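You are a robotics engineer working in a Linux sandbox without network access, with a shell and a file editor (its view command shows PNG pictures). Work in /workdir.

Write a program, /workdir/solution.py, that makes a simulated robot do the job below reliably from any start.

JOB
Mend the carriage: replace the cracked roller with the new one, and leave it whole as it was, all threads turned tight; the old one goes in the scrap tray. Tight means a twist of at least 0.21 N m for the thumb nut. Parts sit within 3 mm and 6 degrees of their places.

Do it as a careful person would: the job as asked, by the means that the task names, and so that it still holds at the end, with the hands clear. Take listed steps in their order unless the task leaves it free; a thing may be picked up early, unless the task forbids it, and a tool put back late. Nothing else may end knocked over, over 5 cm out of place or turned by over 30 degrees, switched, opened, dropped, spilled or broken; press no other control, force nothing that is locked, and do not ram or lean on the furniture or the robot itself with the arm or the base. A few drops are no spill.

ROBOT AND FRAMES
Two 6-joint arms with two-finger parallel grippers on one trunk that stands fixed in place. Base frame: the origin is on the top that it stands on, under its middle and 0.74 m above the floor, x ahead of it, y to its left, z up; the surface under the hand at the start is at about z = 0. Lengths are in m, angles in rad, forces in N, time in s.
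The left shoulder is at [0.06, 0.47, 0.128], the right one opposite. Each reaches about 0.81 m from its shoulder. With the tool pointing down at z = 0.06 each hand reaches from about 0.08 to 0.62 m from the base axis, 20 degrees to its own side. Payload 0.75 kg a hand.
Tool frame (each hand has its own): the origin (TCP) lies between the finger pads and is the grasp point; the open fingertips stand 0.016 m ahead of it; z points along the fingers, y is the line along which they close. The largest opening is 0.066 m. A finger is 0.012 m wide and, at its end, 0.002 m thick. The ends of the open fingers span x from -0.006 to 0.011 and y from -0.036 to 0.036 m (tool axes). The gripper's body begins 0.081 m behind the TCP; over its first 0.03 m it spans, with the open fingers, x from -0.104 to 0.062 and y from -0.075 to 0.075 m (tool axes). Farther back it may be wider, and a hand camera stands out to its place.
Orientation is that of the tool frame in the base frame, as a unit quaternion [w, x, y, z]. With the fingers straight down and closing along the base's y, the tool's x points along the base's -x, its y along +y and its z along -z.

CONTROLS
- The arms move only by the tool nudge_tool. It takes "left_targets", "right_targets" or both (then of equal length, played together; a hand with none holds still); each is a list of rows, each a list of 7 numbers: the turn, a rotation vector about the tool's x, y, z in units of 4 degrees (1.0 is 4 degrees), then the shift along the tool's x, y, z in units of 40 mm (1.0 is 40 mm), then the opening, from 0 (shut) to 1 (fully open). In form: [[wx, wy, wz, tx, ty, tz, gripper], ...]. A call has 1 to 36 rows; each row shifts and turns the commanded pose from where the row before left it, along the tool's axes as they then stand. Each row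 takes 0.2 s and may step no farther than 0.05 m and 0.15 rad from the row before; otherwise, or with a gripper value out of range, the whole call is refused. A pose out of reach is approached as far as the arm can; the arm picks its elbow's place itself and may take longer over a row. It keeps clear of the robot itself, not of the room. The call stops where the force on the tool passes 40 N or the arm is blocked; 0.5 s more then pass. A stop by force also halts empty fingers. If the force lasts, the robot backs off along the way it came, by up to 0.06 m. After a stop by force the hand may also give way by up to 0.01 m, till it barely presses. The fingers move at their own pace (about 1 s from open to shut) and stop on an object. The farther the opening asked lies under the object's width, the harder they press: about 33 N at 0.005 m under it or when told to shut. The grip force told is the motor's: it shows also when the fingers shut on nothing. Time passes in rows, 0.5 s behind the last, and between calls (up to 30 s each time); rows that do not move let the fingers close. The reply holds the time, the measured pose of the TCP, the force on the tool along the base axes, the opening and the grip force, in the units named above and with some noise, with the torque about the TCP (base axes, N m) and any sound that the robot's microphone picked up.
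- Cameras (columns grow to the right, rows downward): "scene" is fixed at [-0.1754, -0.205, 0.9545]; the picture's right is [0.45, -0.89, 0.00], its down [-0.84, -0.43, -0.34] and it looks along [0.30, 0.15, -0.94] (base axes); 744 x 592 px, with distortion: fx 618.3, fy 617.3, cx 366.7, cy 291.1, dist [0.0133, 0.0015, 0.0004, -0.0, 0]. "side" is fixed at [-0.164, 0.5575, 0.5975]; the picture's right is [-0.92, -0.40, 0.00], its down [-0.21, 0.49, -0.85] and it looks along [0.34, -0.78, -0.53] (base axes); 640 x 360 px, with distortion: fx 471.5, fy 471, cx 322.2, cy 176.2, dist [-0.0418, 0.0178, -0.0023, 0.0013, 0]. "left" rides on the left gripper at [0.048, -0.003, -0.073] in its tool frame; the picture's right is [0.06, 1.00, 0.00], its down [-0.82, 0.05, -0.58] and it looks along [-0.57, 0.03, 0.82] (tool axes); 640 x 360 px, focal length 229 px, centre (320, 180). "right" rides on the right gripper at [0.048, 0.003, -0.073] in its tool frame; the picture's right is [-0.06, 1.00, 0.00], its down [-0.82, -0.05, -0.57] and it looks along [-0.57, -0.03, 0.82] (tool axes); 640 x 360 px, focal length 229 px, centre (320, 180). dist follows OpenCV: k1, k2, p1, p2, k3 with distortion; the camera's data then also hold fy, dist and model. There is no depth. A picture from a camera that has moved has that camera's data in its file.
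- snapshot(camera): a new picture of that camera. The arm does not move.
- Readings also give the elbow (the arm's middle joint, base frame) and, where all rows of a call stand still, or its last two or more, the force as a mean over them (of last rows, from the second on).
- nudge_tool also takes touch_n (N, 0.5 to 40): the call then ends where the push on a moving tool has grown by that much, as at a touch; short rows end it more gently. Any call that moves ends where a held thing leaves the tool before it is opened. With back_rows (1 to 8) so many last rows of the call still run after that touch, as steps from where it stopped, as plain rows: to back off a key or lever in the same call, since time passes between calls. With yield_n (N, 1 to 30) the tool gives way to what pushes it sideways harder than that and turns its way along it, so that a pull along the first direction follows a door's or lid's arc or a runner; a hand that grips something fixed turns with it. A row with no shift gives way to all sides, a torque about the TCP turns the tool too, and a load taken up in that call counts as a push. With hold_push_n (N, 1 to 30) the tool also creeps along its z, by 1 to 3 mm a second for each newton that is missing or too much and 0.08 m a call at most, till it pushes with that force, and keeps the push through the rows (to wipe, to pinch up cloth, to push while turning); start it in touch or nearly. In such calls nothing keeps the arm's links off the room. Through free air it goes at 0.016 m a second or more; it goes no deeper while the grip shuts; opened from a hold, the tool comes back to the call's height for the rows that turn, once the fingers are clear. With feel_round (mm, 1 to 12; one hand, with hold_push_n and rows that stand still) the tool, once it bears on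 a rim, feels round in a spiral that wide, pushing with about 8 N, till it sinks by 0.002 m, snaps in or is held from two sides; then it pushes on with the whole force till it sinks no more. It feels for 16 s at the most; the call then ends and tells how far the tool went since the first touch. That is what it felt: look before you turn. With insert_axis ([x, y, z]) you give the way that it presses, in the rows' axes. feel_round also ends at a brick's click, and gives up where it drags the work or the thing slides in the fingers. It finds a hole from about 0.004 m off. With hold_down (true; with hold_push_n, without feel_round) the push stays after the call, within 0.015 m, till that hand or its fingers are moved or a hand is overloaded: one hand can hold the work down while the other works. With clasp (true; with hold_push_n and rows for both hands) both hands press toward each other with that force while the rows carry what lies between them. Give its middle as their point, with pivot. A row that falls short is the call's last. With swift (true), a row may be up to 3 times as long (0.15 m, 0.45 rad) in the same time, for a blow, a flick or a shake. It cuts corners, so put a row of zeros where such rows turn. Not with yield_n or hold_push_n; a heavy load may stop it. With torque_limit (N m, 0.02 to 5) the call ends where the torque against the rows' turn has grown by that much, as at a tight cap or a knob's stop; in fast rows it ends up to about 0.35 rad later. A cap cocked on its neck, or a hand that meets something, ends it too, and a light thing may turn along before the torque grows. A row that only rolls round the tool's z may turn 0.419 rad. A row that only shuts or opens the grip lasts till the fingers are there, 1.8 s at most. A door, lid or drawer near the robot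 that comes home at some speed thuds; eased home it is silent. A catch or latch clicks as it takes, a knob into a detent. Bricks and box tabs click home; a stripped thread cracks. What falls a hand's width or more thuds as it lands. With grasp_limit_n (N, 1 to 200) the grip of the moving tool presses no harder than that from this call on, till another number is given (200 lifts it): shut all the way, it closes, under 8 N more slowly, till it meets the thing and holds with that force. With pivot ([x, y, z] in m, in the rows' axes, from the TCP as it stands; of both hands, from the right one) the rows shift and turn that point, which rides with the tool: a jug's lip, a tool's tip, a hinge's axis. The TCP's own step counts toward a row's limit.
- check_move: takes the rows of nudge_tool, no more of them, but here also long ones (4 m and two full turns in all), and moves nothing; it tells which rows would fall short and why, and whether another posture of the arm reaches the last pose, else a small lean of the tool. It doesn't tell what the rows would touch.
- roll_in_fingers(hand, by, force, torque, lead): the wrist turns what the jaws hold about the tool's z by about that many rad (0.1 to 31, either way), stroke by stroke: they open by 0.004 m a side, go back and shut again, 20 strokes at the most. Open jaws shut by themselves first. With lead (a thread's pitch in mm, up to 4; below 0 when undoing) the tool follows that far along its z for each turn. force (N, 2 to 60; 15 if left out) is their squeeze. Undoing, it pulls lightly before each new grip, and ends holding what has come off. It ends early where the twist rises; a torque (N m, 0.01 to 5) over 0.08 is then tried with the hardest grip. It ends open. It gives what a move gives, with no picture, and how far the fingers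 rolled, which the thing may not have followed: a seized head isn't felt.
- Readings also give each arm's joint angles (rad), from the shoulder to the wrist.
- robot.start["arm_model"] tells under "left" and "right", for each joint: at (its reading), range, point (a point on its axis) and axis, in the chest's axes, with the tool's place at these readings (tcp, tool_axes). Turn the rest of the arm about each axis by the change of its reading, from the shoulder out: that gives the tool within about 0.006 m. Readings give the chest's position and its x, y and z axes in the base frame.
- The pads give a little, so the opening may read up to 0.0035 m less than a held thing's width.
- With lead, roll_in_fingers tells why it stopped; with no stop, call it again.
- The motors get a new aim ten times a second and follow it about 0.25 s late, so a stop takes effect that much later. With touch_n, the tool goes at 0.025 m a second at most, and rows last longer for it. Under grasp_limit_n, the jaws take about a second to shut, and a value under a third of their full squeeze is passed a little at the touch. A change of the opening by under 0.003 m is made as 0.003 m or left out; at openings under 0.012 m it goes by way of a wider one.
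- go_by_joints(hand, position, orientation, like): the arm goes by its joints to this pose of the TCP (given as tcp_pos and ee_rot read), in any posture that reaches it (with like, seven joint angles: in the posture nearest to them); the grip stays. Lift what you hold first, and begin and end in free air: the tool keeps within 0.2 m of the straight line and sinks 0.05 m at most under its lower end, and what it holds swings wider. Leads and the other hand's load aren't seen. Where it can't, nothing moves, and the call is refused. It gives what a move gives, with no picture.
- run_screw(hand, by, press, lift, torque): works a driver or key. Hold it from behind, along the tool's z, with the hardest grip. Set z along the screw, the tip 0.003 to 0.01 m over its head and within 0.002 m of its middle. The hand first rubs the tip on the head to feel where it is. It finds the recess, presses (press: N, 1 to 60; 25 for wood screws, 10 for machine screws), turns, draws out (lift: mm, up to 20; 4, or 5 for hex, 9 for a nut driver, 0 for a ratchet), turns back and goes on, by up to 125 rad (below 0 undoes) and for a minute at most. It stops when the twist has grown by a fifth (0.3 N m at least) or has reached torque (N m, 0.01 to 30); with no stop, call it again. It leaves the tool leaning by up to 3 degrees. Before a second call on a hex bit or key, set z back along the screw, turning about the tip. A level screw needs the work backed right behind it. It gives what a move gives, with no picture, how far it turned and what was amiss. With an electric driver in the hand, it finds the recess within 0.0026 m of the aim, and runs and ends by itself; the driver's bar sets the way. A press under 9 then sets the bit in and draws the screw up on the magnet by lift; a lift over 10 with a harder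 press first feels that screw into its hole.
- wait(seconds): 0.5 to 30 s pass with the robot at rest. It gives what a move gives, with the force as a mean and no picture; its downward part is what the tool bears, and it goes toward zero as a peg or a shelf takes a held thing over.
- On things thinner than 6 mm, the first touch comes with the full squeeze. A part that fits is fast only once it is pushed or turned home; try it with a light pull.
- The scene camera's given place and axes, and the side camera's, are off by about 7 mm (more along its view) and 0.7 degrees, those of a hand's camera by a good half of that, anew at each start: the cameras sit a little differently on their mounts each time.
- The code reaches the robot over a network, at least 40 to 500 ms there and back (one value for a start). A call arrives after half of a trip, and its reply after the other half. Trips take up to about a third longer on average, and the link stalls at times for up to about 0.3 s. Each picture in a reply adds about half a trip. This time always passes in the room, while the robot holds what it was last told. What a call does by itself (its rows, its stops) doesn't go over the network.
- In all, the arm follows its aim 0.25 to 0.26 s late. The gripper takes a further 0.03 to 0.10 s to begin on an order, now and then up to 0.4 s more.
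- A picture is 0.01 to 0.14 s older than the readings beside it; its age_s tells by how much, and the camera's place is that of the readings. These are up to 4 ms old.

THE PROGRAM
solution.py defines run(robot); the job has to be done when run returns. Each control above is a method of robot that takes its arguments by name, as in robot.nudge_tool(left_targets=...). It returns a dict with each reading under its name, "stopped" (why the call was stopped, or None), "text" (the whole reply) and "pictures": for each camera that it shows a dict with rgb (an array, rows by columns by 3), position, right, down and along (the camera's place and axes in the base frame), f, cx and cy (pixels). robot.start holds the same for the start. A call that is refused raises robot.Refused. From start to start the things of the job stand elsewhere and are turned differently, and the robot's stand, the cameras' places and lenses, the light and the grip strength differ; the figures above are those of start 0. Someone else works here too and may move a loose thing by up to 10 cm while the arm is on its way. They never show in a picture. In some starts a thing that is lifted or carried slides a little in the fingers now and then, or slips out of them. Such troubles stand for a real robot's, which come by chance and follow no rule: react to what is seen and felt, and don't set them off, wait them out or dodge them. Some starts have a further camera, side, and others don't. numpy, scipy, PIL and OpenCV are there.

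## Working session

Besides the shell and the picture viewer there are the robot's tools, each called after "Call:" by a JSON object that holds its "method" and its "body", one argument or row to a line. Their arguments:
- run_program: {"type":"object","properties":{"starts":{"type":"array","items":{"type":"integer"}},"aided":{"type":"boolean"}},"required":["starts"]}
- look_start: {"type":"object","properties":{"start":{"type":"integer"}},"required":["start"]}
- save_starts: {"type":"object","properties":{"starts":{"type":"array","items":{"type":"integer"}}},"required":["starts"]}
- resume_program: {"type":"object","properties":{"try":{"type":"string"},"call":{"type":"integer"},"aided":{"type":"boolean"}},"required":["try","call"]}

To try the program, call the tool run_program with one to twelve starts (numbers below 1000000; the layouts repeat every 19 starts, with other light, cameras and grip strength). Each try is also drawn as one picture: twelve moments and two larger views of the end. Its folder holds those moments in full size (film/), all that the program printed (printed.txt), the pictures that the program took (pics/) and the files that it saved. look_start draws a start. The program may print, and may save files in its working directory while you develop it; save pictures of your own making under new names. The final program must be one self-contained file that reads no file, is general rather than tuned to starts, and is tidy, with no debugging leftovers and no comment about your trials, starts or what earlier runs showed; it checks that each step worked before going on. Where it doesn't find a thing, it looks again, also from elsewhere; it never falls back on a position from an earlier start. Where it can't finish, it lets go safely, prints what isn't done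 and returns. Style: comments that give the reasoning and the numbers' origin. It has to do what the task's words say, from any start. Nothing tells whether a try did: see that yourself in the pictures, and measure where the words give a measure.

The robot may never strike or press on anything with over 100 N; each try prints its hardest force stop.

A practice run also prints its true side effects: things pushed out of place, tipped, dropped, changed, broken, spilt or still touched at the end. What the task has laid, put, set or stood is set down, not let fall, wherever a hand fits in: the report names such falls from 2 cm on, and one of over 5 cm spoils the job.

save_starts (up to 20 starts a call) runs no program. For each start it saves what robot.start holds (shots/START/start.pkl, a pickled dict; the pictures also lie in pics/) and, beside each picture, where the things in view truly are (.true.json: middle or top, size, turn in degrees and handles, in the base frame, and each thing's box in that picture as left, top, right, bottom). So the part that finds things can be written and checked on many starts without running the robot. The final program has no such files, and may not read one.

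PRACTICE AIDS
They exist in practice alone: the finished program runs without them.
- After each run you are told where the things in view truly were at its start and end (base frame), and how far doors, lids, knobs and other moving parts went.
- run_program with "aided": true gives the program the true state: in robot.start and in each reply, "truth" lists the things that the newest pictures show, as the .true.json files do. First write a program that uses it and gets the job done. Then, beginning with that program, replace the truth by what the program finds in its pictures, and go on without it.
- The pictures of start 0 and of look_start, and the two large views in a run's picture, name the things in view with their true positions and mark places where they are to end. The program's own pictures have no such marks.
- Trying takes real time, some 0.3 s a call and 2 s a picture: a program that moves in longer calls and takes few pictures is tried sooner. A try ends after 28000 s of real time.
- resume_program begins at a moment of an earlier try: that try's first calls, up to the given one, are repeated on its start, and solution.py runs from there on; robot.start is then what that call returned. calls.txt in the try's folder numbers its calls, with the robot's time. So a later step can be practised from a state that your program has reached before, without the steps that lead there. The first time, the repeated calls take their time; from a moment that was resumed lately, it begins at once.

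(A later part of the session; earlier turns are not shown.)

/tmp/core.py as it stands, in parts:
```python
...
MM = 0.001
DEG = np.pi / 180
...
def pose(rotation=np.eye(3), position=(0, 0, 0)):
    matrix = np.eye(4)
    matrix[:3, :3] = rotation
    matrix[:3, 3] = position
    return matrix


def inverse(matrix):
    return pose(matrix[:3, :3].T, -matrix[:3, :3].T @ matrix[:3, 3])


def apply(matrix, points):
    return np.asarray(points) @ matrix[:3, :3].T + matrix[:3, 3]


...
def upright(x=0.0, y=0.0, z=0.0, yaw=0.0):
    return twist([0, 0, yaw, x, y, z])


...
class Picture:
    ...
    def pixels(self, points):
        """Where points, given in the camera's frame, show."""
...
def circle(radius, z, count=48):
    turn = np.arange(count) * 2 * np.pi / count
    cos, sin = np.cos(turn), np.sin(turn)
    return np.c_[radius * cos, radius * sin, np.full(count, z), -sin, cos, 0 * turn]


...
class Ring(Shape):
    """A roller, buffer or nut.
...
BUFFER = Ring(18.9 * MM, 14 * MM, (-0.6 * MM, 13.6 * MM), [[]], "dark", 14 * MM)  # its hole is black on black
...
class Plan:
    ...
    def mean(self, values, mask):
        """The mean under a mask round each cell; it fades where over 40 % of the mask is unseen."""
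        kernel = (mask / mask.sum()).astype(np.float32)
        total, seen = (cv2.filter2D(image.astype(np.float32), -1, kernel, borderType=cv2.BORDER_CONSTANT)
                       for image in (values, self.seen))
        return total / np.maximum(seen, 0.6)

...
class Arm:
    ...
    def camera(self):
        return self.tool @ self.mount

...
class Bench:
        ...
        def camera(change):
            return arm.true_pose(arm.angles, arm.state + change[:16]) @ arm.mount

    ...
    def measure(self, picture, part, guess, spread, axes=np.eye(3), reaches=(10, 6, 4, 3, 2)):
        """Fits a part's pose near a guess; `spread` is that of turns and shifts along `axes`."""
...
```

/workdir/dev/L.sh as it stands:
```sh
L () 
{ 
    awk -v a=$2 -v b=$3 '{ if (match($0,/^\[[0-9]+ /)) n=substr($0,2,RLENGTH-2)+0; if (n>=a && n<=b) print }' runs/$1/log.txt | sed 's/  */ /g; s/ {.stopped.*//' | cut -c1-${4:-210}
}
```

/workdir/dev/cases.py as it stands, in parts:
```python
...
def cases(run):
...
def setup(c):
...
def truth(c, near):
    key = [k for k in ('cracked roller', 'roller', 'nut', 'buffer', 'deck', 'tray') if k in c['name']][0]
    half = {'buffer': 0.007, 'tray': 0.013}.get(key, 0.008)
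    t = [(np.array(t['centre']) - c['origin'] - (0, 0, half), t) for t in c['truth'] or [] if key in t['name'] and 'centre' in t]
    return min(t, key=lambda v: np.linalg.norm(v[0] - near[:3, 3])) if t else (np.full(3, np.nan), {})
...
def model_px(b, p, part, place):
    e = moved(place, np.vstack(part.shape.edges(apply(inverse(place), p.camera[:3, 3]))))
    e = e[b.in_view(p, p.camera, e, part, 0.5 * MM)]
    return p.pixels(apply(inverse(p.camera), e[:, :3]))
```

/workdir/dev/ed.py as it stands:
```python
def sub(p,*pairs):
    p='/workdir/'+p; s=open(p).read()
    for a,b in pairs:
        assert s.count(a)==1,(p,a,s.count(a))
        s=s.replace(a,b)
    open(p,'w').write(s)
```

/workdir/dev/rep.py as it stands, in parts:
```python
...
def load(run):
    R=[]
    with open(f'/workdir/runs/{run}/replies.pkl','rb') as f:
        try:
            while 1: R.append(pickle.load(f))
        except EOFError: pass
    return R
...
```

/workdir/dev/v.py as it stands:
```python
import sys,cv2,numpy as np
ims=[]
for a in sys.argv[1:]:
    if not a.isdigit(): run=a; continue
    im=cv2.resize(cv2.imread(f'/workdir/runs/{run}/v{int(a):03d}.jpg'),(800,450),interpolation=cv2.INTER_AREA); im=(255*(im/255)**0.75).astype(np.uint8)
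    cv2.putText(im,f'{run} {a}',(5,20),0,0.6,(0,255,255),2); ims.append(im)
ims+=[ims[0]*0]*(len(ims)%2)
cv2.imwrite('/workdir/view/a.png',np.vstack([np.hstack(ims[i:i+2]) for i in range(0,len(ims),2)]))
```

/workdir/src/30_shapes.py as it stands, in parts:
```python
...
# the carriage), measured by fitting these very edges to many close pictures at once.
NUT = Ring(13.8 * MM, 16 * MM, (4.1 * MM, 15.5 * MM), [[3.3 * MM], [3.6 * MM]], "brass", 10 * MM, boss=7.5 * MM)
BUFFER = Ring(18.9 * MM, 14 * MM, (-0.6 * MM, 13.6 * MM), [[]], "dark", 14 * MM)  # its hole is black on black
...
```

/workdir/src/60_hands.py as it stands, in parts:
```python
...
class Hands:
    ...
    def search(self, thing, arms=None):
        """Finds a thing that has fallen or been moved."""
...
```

```bash
cd /workdir; python3 - <<'E'
import sys; sys.path.insert(0,'dev')
from ed import sub
sub('src/30_shapes.py',
('(4.1 * MM, 15.5 * MM), [[3.3 * MM], [3.6 * MM]], "brass", 10 * MM, boss=7.5 * MM)','(4.8 * MM, 15.9 * MM), [[3.3 * MM], [4.1 * MM]], "brass", 10 * MM, boss=8 * MM)'))
E
cat > /tmp/b1.py <<'E'
import sys; sys.path.insert(0,'/workdir/dev')
from cases import *
import glob
keep={'buffer':[], 'deck':[], 'roller':[]}
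for run in sorted(glob.glob('/workdir/runs/011_*')):
    run=os.path.basename(run)
    if run.endswith('13'): continue
    C=cases(run)
    for c in C:
        for k in keep:
            if k in c['name']:
                p,t=truth(c,c['guess'] if c['guess'] is not None else np.eye(4))
                if t.get('tilt') is None: continue
                c['true']=(p,t); keep[k].append(c)
    del C
for k in keep: pickle.dump(keep[k],open(f'/tmp/{k}cases.pkl','wb')); print(k,len(keep[k]))
E
python3 /tmp/b1.py; grep -h "held .* buffer" runs/011_*/log.txt | sed 's/  */ /g' | python3 -c "
import sys,re,numpy as np
for l in sys.stdin:
    m=re.search(r'buffer \[(.*?)\] tilt \[(.*?)\].*true \[(.*?)\] tilt (\d+)',l)
    if m:
        p,t,q=(np.array(m.group(i).split(),float) for i in (1,2,3)); print(f'{np.hypot(*t):.0f}/{m.group(4)}',end=' ')
"
```

```text
buffer 192
deck 147
roller 128
5/0 3/4 8/1 2/7 8/0 2/1 1/2 1/1 4/1 1/0 0/180 4/179 2/176 2/174 2/1 0/1 2/0 0/1 2/1 1/2 10/2 1/12 1/0 1/2 1/0 2/0 0/1 0/1 0/1 1/2 1/1 1/2 1/2 1/2 1/2 0/1 1/1 7/2 1/0 17/171 0/171 1/0 0/1 4/0 2/5 1/6 1/8 6/179 1/174 0/173 2/174 1/0 1/1 1/0 1/0 2/1 1/1 2/1 2/4 1/6 1/180 1/180 1/179 0/179 0/1 1/1 7/0 1/7 1/0 2/0 6/2 0/8 1/9 0/9 1/9 1/9 0/10 1/10 0/10 1/0 1/1 1/2 1/2 12/0 1/11 1/0 6/1 1/6 2/7 1/8 3/0 2/4 0/7 4/7 1/0 4/1 6/0 12/180 1/168 6/180 1/173 1/173 3/173 3/1 2/4 11/2 0/12 1/0 0/1 8/0 1/0 1/2 1/0 0/1 1/0 1/2 1/2 0/1 2/0 1/0 1/0 1/2 0/1 1/0 1/1 8/0 2/7 1/0 0/1 1/2 2/1 1/0 3/2 2/5 2/6 1/8 2/8 1/10 
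```

```bash
cd /workdir; cat > /tmp/b2.py <<'E'
import sys; sys.path.insert(0,'/workdir/dev')
from cases import *
K=pickle.load(open('/tmp/buffercases.pkl','rb'))
S=[c for c in K if c['held'] and min(c['true'][1]['tilt'],180-c['true'][1]['tilt'])<=1]
seen={}; S=[c for c in S if seen.setdefault(c['run'],[]).append(1) or len(seen[c['run']]) in (1,4)][:20]; ims=[]
for c in S:
    b,part,p=setup(c); f=b.measure(p,part,upright(*c['true'][0]),[.1*DEG,.1*DEG,1*DEG,1*MM,1*MM,1*MM],reaches=(4,3,2)); T=f.pose; pos=apply(T,BUFFER.middle)
    u=p.pixels(apply(inverse(p.camera),pos)); d=np.linalg.norm(p.camera[:3,3]-pos); r=229*0.025/d*1.1
    k=310/(2*r); M=np.array([[k,0,155-k*u[0]],[0,k,155-k*u[1]]])
    im=cv2.warpAffine((255*np.clip(p.rgb[...,::-1]/160,0,1)**0.7).astype(np.uint8),M,(310,310),flags=cv2.INTER_CUBIC)
    for v in model_px(b,p,part,T): cv2.circle(im,tuple(np.round(M@np.r_[v,1]).astype(int)),1,(0,0,255),-1)
    cv2.putText(im,f"{c['run'][9:]}:{c['n']} {f.share:.2f} {np.round((T[:3,3]-c['true'][0])*1000,1)}",(3,15),0,0.45,(255,255,255),1); ims.append(im)
ims+=[ims[0]*0]*(-len(ims)%5)
cv2.imwrite('/workdir/view/a.png',np.vstack([np.hstack(ims[i:i+5]) for i in range(0,len(ims),5)]))
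E
python3 /tmp/b2.py
```

```text
(no output)
```

View /workdir/view/a.png

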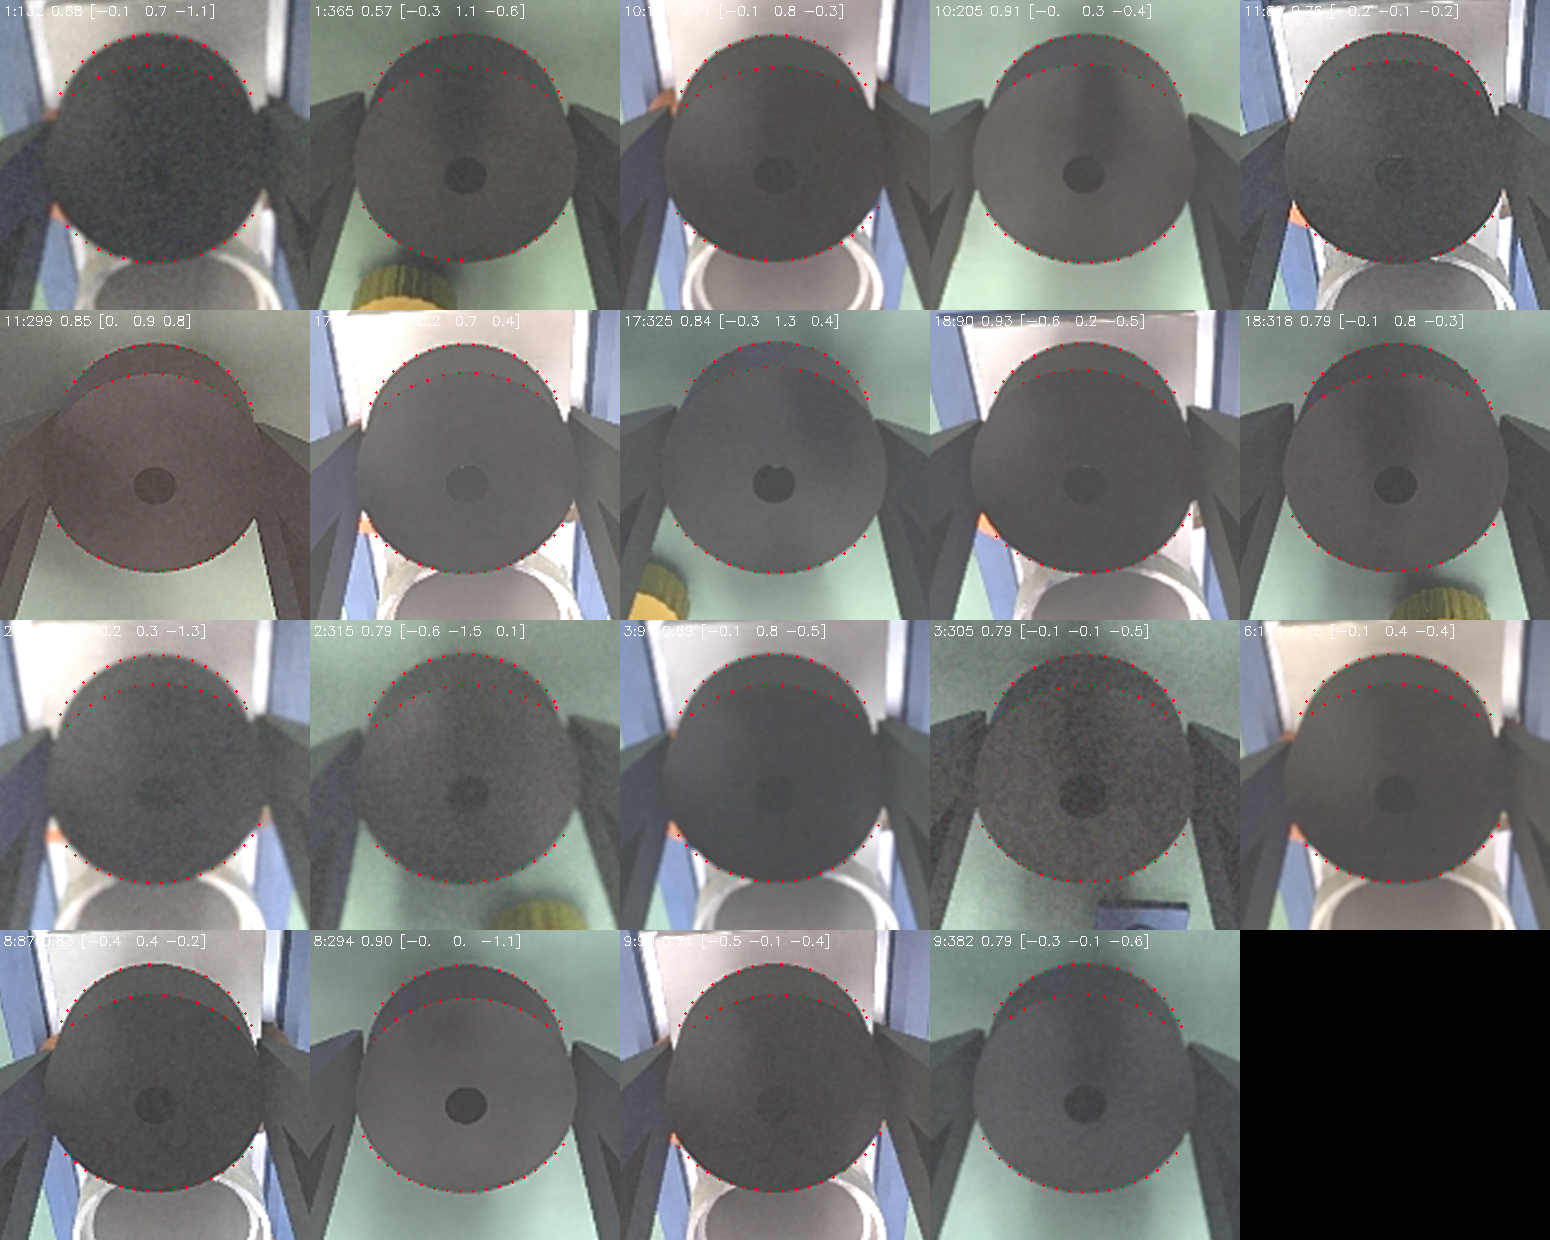

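```bash
cd /workdir; cat > /tmp/b3.py <<'E'
import sys; sys.path.insert(0,'/workdir/dev')
from cases import *
K=pickle.load(open('/tmp/buffercases.pkl','rb')); print(K[0]['true'][1])
S=[c for c in K if min(c['true'][1]['tilt'],180-c['true'][1]['tilt'])<=1 and np.linalg.norm(c['camera'][:3,3]-c['true'][0])<0.17]
S=[c for c in S if c['held']][::2]+[c for c in S if not c['held']][::2]
D=[(c,)+setup(c) for c in S]; print(len(D))
def ev(P,tilt=0.1):
    sh=Ring(P['r']*MM,14*MM,(P['lo']*MM,P['hi']*MM),[[]],'dark',.014); out=[]
    for c,b,part,p in D:
        part.shape=sh; f=b.measure(p,part,upright(*c['true'][0]),[tilt*DEG,tilt*DEG,1*DEG,1.5*MM,1.5*MM,1.5*MM],reaches=(4,3,2))
        ax=c['tool'][:3,:3].T@f.state[:3]
        out.append((c['held'],f.share,(f.pose[2,3]-c['true'][0][2])*1000,np.degrees(ax[1])))
    o=np.array(out); h=o[:,0]>0
    return np.r_[o[h,1].mean()*100,o[~h,1].mean()*100,np.median(o[h,2]),np.median(o[~h,2]),o[h,3].mean(),o[h,3].std()]
for r in (18.5,18.7,18.9):
  for lo,hi in ((-0.6,13.6),(0,14),(0,13.6),(0.4,13.6),(0.4,14),(0.8,13.6),(-0.6,14)):
    P=dict(r=r,lo=lo,hi=hi); print(P,ev(P)[:4],ev(P,3)[[0,4,5]])
E
python3 /tmp/b3.py
```

```text
{'name': 'rubber buffer', 'centre': [0.191, -0.011, 0.079], 'size': [0.038, 0.038, 0.014], 'yaw': -90.0, 'tilt': 0, 'foot_top_z': [0.072, 0.086]}
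59
{'r': 18.5, 'lo': -0.6, 'hi': 13.6} [80.8 92.2  0.9  2.6] [88.7 -1.7  1.5]
{'r': 18.5, 'lo': 0, 'hi': 14} [80.  92.3  0.6  2.3] [86.2 -1.7  1.3]
{'r': 18.5, 'lo': 0, 'hi': 13.6} [78.5 92.3  1.1  2.7] [83.2 -2.4  1.5]
{'r': 18.5, 'lo': 0.4, 'hi': 13.6} [74.7 92.   1.2  2.8] [79.9 -3.1  1.8]
{'r': 18.5, 'lo': 0.4, 'hi': 14} [78.3 92.3  0.7  2.3] [83.2 -2.2  1.5]
{'r': 18.5, 'lo': 0.8, 'hi': 13.6} [70.6 92.   1.3  2.9] [77.9 -3.6  1.8]
{'r': 18.5, 'lo': -0.6, 'hi': 14} [81.6 92.   0.4  2.2] [88.6 -1.6  1.1]
{'r': 18.7, 'lo': -0.6, 'hi': 13.6} [80.2 92.3  0.2  1.6] [86.3 -1.9  1.6]
{'r': 18.7, 'lo': 0, 'hi': 14} [79.7 92.4 -0.1  1.2] [84.4 -2.1  1.6]
{'r': 18.7, 'lo': 0, 'hi': 13.6} [76.9 92.3  0.4  1.6] [82.4 -2.7  1.8]
{'r': 18.7, 'lo': 0.4, 'hi': 13.6} [73.  92.   0.5  1.7] [79.2 -3.   1.6]
{'r': 18.7, 'lo': 0.4, 'hi': 14} [76.8 92.3  0.   1.2] [81.6 -2.6  1.5]
{'r': 18.7, 'lo': 0.8, 'hi': 13.6} [69.2 91.8  0.6  1.8] [76.8 -3.7  1.9]
{'r': 18.7, 'lo': -0.6, 'hi': 14} [81.  92.3 -0.3  1.1] [88.6 -1.5  1.1]
{'r': 18.9, 'lo': -0.6, 'hi': 13.6} [79.7 92.  -0.5  0.5] [84.7 -2.   1.6]
{'r': 18.9, 'lo': 0, 'hi': 14} [77.6 92.4 -0.8  0.2] [82.9 -2.   1.6]
{'r': 18.9, 'lo': 0, 'hi': 13.6} [74.9 92.3 -0.3  0.6] [80.6 -2.6  1.7]
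{'r': 18.9, 'lo': 0.4, 'hi': 13.6} [71.1 92.1 -0.3  0.7] [78.1 -3.1  1.7]
{'r': 18.9, 'lo': 0.4, 'hi': 14} [74.7 92.3 -0.7  0.2] [79.6 -2.6  1.6]
{'r': 18.9, 'lo': 0.8, 'hi': 13.6} [67.  91.7 -0.2  0.7] [76.2 -3.7  1.8]
{'r': 18.9, 'lo': -0.6, 'hi': 14} [80.2 92.2 -1.   0.1] [87.2 -1.5  1.3]
```

```bash
cd /workdir; cat > /tmp/b4.py <<'E'
exec(open('/tmp/b3.py').read().split('def ev')[0])
class R2(Ring):
    def edges(self, eye):
        out=[]
        for e in super().edges(eye):
            e=e.copy(); k=np.interp(e[:,2],[0,0.014],[self.taper,1]); e[:,:2]*=k[:,None]
            d=self.ydir; e[:,:3]-=np.outer(e[:,:3]@d,d)*self.sq
            out.append(e)
        return out
def ev(P,tilt=0.1):
    sh=R2(P['r']*MM,14*MM,(P['lo']*MM,P['hi']*MM),[[]],'dark',.014); out=[]; sh.taper=P['t']
    for c,b,part,p in D:
        sh.ydir=c['tool'][:3,1]; sh.sq=P['sq']*c['held']
        part.shape=sh; f=b.measure(p,part,upright(*c['true'][0]),[tilt*DEG,tilt*DEG,1*DEG,1.5*MM,1.5*MM,1.5*MM],reaches=(4,3,2))
        ax=c['tool'][:3,:3].T@f.state[:3]
        out.append((c['held'],f.share,(f.pose[2,3]-c['true'][0][2])*1000,np.degrees(ax[1])))
    o=np.array(out); h=o[:,0]>0
    return np.r_[o[h,1].mean()*100,o[~h,1].mean()*100,np.median(o[h,2]),np.median(o[~h,2]),o[h,3].mean(),o[h,3].std()]
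for t,sq in ((1,0),(0.97,0),(0.94,0),(1,0.015),(1,0.03),(1,0.045),(1,0.06)):
    P=dict(r=19,lo=0,hi=14,t=t,sq=sq); print(P,ev(P)[:4],ev(P,3)[[0,4,5]])
print([round(c['opening']*1000,1) for c in S if c['held']])
E
python3 /tmp/b4.py
```

```text
{'name': 'rubber buffer', 'centre': [0.191, -0.011, 0.079], 'size': [0.038, 0.038, 0.014], 'yaw': -90.0, 'tilt': 0, 'foot_top_z': [0.072, 0.086]}
59
{'r': 19, 'lo': 0, 'hi': 14, 't': 1, 'sq': 0} [76.6 88.2 -1.1 -0.3] [82.  -2.1  1.6]
{'r': 19, 'lo': 0, 'hi': 14, 't': 0.97, 'sq': 0} [69.1 87.5 -0.3  0.4] [78.2 -3.3  1.5]
{'r': 19, 'lo': 0, 'hi': 14, 't': 0.94, 'sq': 0} [63.9 68.7  0.8  1.6] [73.2 -2.6  0.7]
{'r': 19, 'lo': 0, 'hi': 14, 't': 1, 'sq': 0.015} [87.5 88.2 -0.9 -0.3] [88.6 -0.6  0.8]
{'r': 19, 'lo': 0, 'hi': 14, 't': 1, 'sq': 0.03} [88.8 88.2 -0.6 -0.3] [90.  -0.2  0.6]
{'r': 19, 'lo': 0, 'hi': 14, 't': 1, 'sq': 0.045} [88.9 88.2 -0.2 -0.3] [90.   0.3  0.6]
{'r': 19, 'lo': 0, 'hi': 14, 't': 1, 'sq': 0.06} [88.1 88.2  0.2 -0.3] [89.3  0.7  0.5]
[35.4, 35.4, 35.4, 35.4, 34.5, 35.3, 35.3, 34.2, 34.2, 34.2, 34.2, 34.2, 35.4, 34.2, 35.3, 35.3, 34.4, 35.3, 35.3, 35.3, 35.3, 35.3, 35.2, 35.2, 35.4, 35.4, 35.1, 35.4, 35.4, 35.2, 35.2, 35.2, 34.3, 35.3, 35.3, 35.3, 35.3]
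```

```bash
cd /workdir; . dev/L.sh; grep leaflet runs/011_start9/log.txt | head -2; L 011_start9 436 503 200 | grep -v "look\|settle" | head -70
```

```text
[3 8s] leaflet False [164.  84.   0.] tilt [ 0. -0.] yaw -6.0 mast [-176.2  -19.     0. ] tilt [0. 0.] yaw -0.5
[436 867s] grip 26.5 33.3 N [ 82.1 -242.9 20.9] tilt [-0.1 -0.4] yaw 105.0 F [ 0.6 0.2 -0.1]
[438 869s] held right thumb nut [ 82.6 -243.6 15.9] tilt [ 0.3 -0.4] yaw -0.4 hand [ 1.1 -0. 20.4] [-0.2 0.4] shares [0.89] true [ 82. -243. 16.] tilt 0 yaw 213.0
[438 869s] THREAD_ON right 0.063
[439 876s] ! nudge_tool {} -> INJECTED DROP of right thumb nut row 16/25 {}
the right thumb nut slipped out of the fingers; trying again
[441 879s] SEARCH right thumb nut
[443 881s] spot right thumb nut [135.9 -56.9 0. ] tilt [0. 0.] yaw -0.0 1.07 
[443 881s] locate right thumb nut True [137.8 -52.6 16. ] tilt [0. 0.] yaw -179.7 T 180 shares [0. 0. 0. 0. 0.94 0.96] true [138. -52. 0.] tilt 180 yaw 245.0
[443 881s] best grip right [127.7 -52.7 18.2] tilt [-46.4 -0.2] yaw 0.3 -4.6
[443 881s] best grip left [128. -50.1 18.2] tilt [-44.8 11.8] yaw -14.7 -4.1
[443 881s] TAKE left right thumb nut
[443 881s] best grip left [128. -50.1 18.2] tilt [-44.8 11.8] yaw -14.7 -4.1
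[445 893s] arrived left off [-18.6 -14.1 7.3]
[446 893s] spot right thumb nut [148. -52.4 0. ] tilt [0. 0.] yaw -0.0 0.99 
[446 893s] locate right thumb nut True [132.4 -50.8 16.1] tilt [0.6 0.1] yaw 15.5 T 179 shares [0.65 0.81 0.71 0.54 0.57 0.73 0.44 0.71 0.67 0.28 0.49 0.47 0.34 0.58 0.63 0.86] true [138. -52. 0.] til
[446 893s] best grip left [122.3 -50.8 18.3] tilt [-46. -0.3] yaw 0.5 -6.0
[447 896s] ! nudge_tool {} -> stopped in row 5 (left hand): the force on the tool passed its limit at 43 N (the readings are from after the stop); the commanded pose is now the measured one {}
the left arm was stopped: stopped in row 5 (left hand): the force on the tool passed its limit at 43 N (the readings are from after the stop); the commanded pose is now the measured one; trying again
[449 900s] best grip right [125.3 -48.9 18.3] tilt [-32.1 8.5] yaw 165.5 -3.8
[449 900s] best grip left [125.3 -48.9 18.3] tilt [-32.1 8.5] yaw 165.5 -3.8
[449 900s] TAKE right right thumb nut
[449 900s] best grip right [125.3 -48.9 18.3] tilt [-32.1 8.5] yaw 165.5 -3.8
[450 907s] arrived left off [ -2.8 -5.4 -10.8]
[451 915s] arrived right off [-2.5 8.5 -3.6]
[452 915s] spot right thumb nut [136.5 -50.6 0. ] tilt [0. 0.] yaw -0.0 1.48 
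[452 915s] locate right thumb nut True [135.8 -51. 0.1] tilt [-0.4 0.2] yaw -32.5 T 0 shares [0.74 0.7 0.54 0.43 0.6 0.7 0.48 0.51 0.77 0.79 0.59 0.52 0.5 0.62 0.78 0.72] true [138. -52. 0.] tilt 180 
[452 915s] best grip right [135.7 -50.9 20.6] tilt [-0.4 0.2] yaw 177.5 -22.5
[454 921s] spot right thumb nut [138. -52.8 0. ] tilt [0. 0.] yaw -0.0 0.89 
[454 921s] locate right thumb nut True [138.1 -52.2 16. ] tilt [-0.1 0. ] yaw -179.8 T 180 shares [0.52 0.68 0.47 0.68 0.49 0.53 0.53 0.5 0.66 0.37 0.67 0.48 0.67 0.68 0.49 0.63] true [138. -52. 0.] t
[454 921s] best grip right [130.7 -52.2 18.1] tilt [-33.8 -0.1] yaw -179.8 -6.3
[456 928s] spot right thumb nut [136.3 -52. 0. ] tilt [0. 0.] yaw -0.0 1.47 
[456 928s] locate right thumb nut True [137.1 -51.8 1.2] tilt [-8.7 -1.4] yaw 138.5 T 9 shares [0.68 0.66 0.63 0.61 0.59 0.55 0.58 0.61 0.57 0.81 0.76 0.76 0.76 0.79 0.62 0.59] true [138. -52. 0.] til
[456 928s] best grip right [134. -52.3 21.5] tilt [-8.7 -1.4] yaw 168.4 -8.2
[458 932s] spot right thumb nut [138.1 -51.8 0. ] tilt [0. 0.] yaw -0.0 1.22 
[458 932s] locate right thumb nut True [137.5 -52.1 16.2] tilt [ 0.6 -0.4] yaw -84.8 T 179 shares [0.33 0.69 0.47 0.71 0.73 0.73 0.61 0.7 0.74 0.58 0.6 0.74 0.71 0.78 0.67 0.72] true [138. -52. 0.] ti
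[458 932s] best grip right [130.3 -50.9 18.4] tilt [-32.7 5.4] yaw 170.2 -4.9
the right hand found no grip on the right thumb nut; trying again
[460 937s] best grip right [130.3 -50.9 18.4] tilt [-32.7 5.4] yaw 170.2 -4.9
[460 937s] best grip left [130.3 -50.9 18.4] tilt [-32.7 5.4] yaw 170.2 -4.9
[460 937s] TAKE right right thumb nut
[460 937s] best grip right [130.3 -50.9 18.4] tilt [-32.7 5.4] yaw 170.2 -4.9
[462 941s] spot right thumb nut [137.7 -51.9 0. ] tilt [0. 0.] yaw -0.0 1.47 
[462 941s] locate right thumb nut True [136.2 -51.4 0. ] tilt [-0.1 0.1] yaw -0.0 T 0 shares [0.67 0.59 0.72 0.65 0.72 0.48 0.76 0.69 0.65 0.65 0.73 0.75 0.69 0.58 0.59 0.57] true [138. -52. 0.] tilt 
[462 941s] best grip right [136.2 -51.4 20.5] tilt [-0.1 0.1] yaw 180.0 -25.6
[464 947s] spot right thumb nut [ 178.4 -133.2 0. ] tilt [0. 0.] yaw -0.0 0.99 
[464 947s] locate right thumb nut True [ 191.1 -112.8 31.8] tilt [-49.4 5.5] yaw 171.5 T 60 shares [0.05 0.03 0.48 0.57 0.59 0.47 0.74 0.51 0.61 0.6 0.48 0.62 0.47 0.55] true [138. -52. 0.] tilt 180 y
[464 947s] best grip right [ 177.5 -110.3 46.2] tilt [-30.9 8.3] yaw 179.0 -43.2
[466 953s] spot right thumb nut [136.4 -53.9 0. ] tilt [0. 0.] yaw -0.0 0.41 
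[466 953s] spot right thumb nut None 0.14 
[466 953s] locate right thumb nut False [ 191.1 -112.8 31.8] tilt [-49.4 5.5] yaw 171.5 T 0 shares [0.41 0.35 0.24 0.38 0.38 0.38 0.31 0.29 0.38 0.47 0.56 0.47 0. 0.32 0.41 0.36] true [138. -52. 0.] t
the right thumb nut is not where it was; trying again
[468 957s] SEARCH right thumb nut
[470 965s] spot right thumb nut [134.2 -49.8 0. ] tilt [0. 0.] yaw -0.0 1.11 true [138. -52. 0.] tilt 180 yaw 245.0
[472 973s] spot right thumb nut [138.4 -51.6 0. ] tilt [0. 0.] yaw -0.0 1.35 
[472 973s] locate right thumb nut True [138.2 -51.8 16.1] tilt [-0. 0.4] yaw 148.4 T 180 shares [0. 0. 0. 0. 0.75 0.85 0.69 0.47 0.55 0.57 0.83 0.88 0.78 0.55 0.47 0.54] true [138. -52. 0.] tilt 180 y
[472 973s] best grip right [128.5 -48.9 18.3] tilt [-44.4 13.5] yaw -16.6 -3.6
[472 973s] best grip left [128.1 -51.6 18.3] tilt [-46.3 1.6] yaw -1.6 -4.9
[472 973s] TAKE right right thumb nut
[472 973s] best grip right [128.5 -48.9 18.3] tilt [-44.4 13.5] yaw -16.6 -3.6
[474 989s] arrived right off [ 0. 1.6 10. ]
[475 989s] spot right thumb nut [132.4 -49.7 0. ] tilt [0. 0.] yaw -0.0 1.25 
[475 989s] locate right thumb nut True [136. -51.1 16.3] tilt [ 0.9 -0.6] yaw -15.8 T 179 shares [0.55 0.68 0.71 0.56 0.66 0.58 0.4 0.57 0.69 0.67 0.63 0.38 0.66 0.4 0.54 0.71] true [138. -52. 0.] til
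[475 989s] best grip right [128.7 -51.1 20.3] tilt [-32.9 -0. ] yaw -0.8 1.0
[482 1003s] grip 0.0 25.7 N [129.3 -50.8 20.9] tilt [-32.9 -0.1] yaw -0.4 F [1.6 1.9 0.2]
the fingers did not get hold of the right thumb nut; trying again
[485 1007s] SEARCH right thumb nut
[488 1018s] spot right thumb nut [108.2 -28.9 0. ] tilt [0. 0.] yaw -0.0 1.64 
[488 1018s] locate right thumb nut True [109.3 -28.6 16. ] tilt [0.2 0. ] yaw 179.9 T 180 shares [0. 0. 0. 0. 0.8 0.81 0.59 0.78 0.79 0.63 0.78 0.71 0.67 0.68 0.5 0.52] 
[488 1018s] best grip right [107.3 -28.6 20.4] tilt [-8.8 0. ] yaw 179.9 17.5
[488 1018s] best grip left [107.3 -28.6 20.4] tilt [-8.8 0. ] yaw 179.9 17.5
```

```bash
cd /workdir; python3 dev/v.py 011_start9 443 446 452 456 466 472
```

```text
(no output)
```

View /workdir/view/a.png

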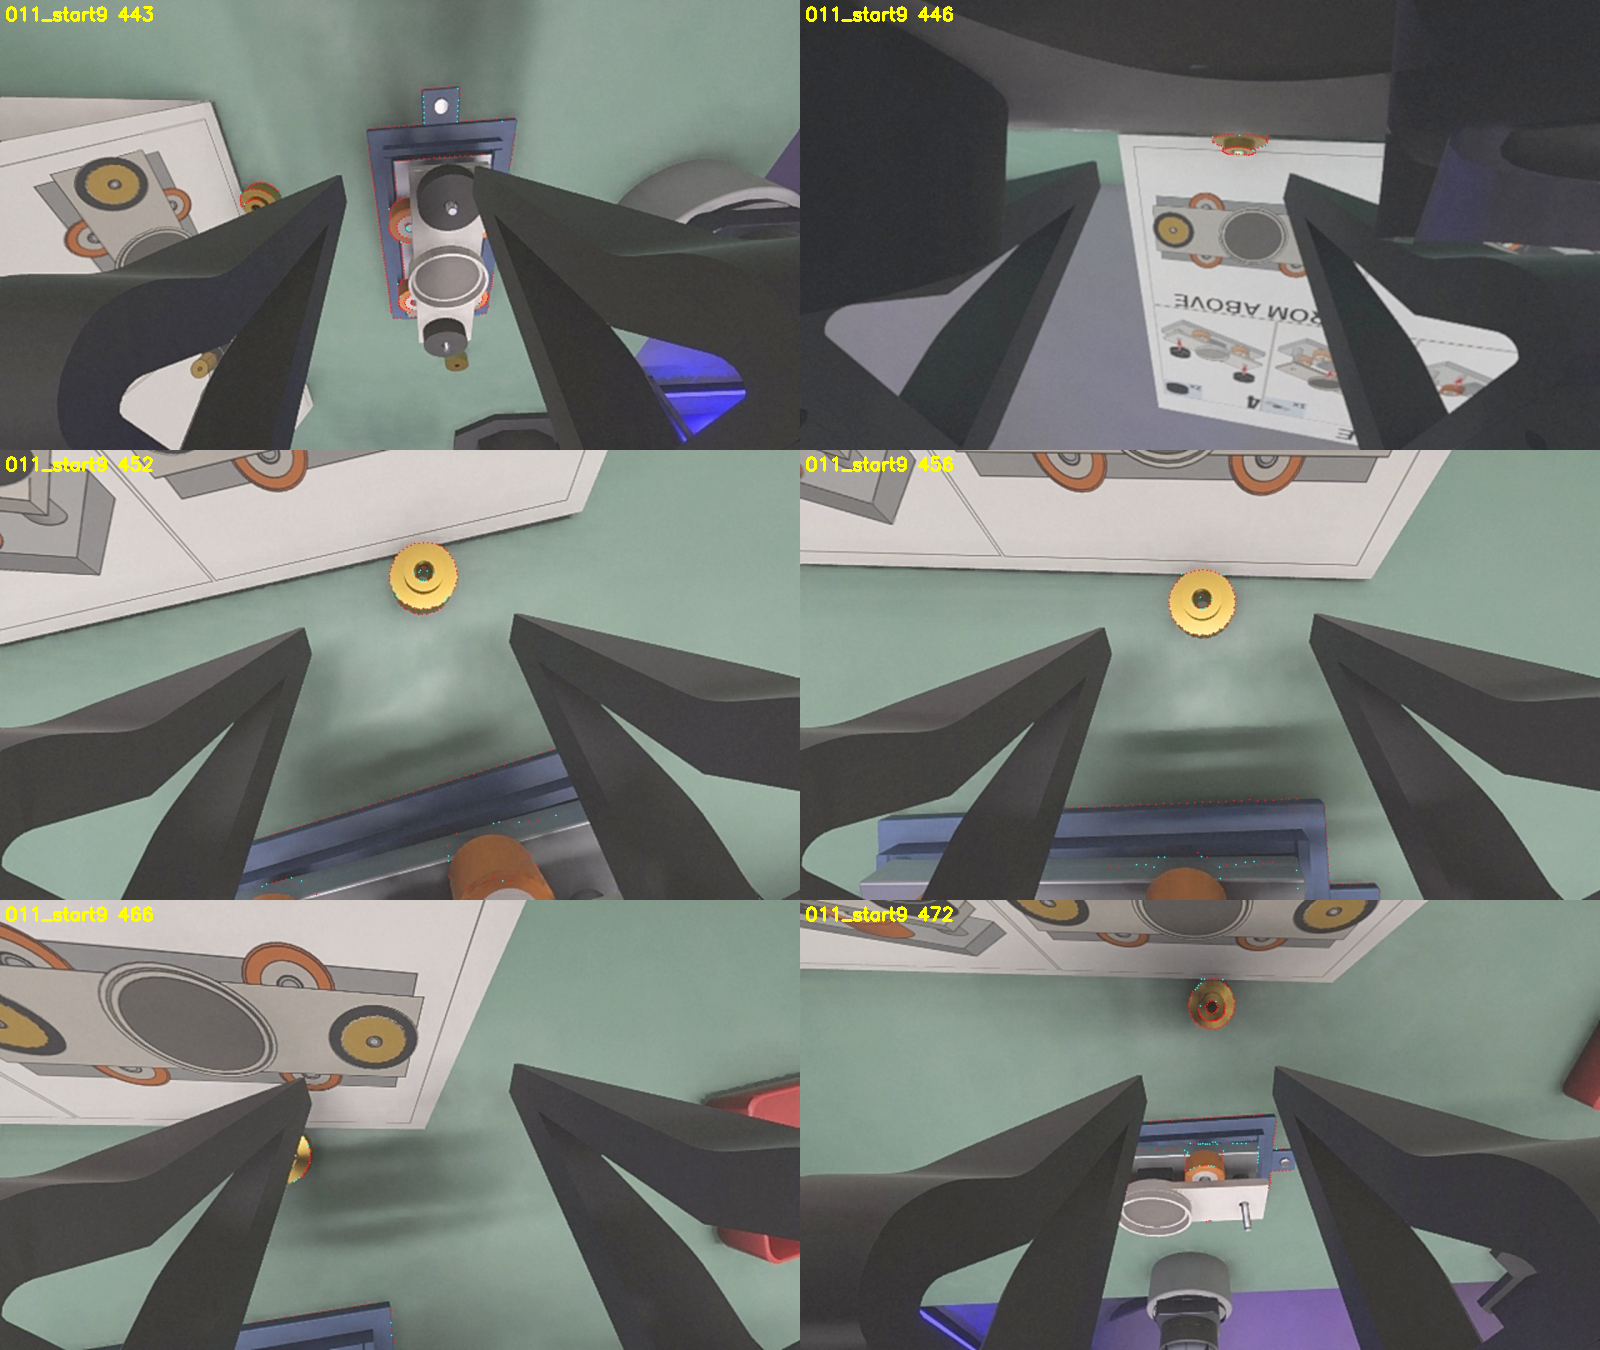

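```bash
cd /workdir; for r in runs/011_start{1,2,3,8,10,11,17,18}; do grep -B1 "arrived" $r/log.txt | sed 's/  */ /g' | grep -v "^--" | awk '/arrived/{print prev " => " $0} {prev=$3" "$4" "$5}' | sed 's/\[[0-9]* [0-9]*s\]//' ; done | python3 -c "
import sys,re,numpy as np
L=[]
for l in sys.stdin:
    v=np.array(re.search(r'off \[(.*?)\]',l.split('=>')[1]).group(1).split(),float); L.append((v[2],l.strip()[:100]))
L.sort(); print(len(L)); [print(x[1]) for x in L[:25]]"
```

```text
48
UNSCREW left left =>  arrived left off [ 5.1 1.3 -16.7]
CALIBRATE right  =>  arrived right off [ 1.9 -3. -10.2]
CALIBRATE right  =>  arrived right off [ -0.5 2.1 -10. ]
CALIBRATE right  =>  arrived right off [-3.6 2. -9. ]
CALIBRATE left  =>  arrived left off [ 4.3 2.2 -8.8]
arrived left off =>  arrived right off [ 3.6 -1.5 -8.7]
TAKE right new =>  arrived right off [-4.9 -0.4 -8.5]
best grip right =>  arrived right off [-2. -4.5 -8.5]
CALIBRATE right  =>  arrived right off [-3.9 1.4 -8.2]
TAKE left deck =>  arrived left off [-3.7 0.7 -7.9]
CALIBRATE right  =>  arrived right off [ 2.7 1. -7.6]
CALIBRATE left  =>  arrived left off [ 1.4 1.2 -7.1]
arrived left off =>  arrived right off [-10.1 0.1 -7.1]
CALIBRATE right  =>  arrived right off [-3.1 0.7 -6.9]
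locate deck True =>  arrived left off [-4.1 -5.4 -6.2]
locate left thumb =>  arrived left off [-1.3 4.4 -5.6]
CALIBRATE left  =>  arrived left off [-4.1 -2.6 -5.5]
THREAD_ON left 0.036 =>  arrived left off [ 5.4 4.3 -5.5]
CALIBRATE left  =>  arrived left off [-5.6 -3.9 -5.1]
TAKE left deck =>  arrived left off [ 4.9 2.3 -5.1]
THREAD_ON left 0.043 =>  arrived left off [-5.3 1.5 -4.8]
move [-15.5 256.4 =>  arrived left off [-6.6 2.3 -4.7]
TAKE left deck =>  arrived left off [ 6.1 1.7 -4.4]
spot deck [52.9 =>  arrived left off [-2.7 -5.3 -4. ]
TAKE right right =>  arrived right off [-5.6 3. -3.9]
```

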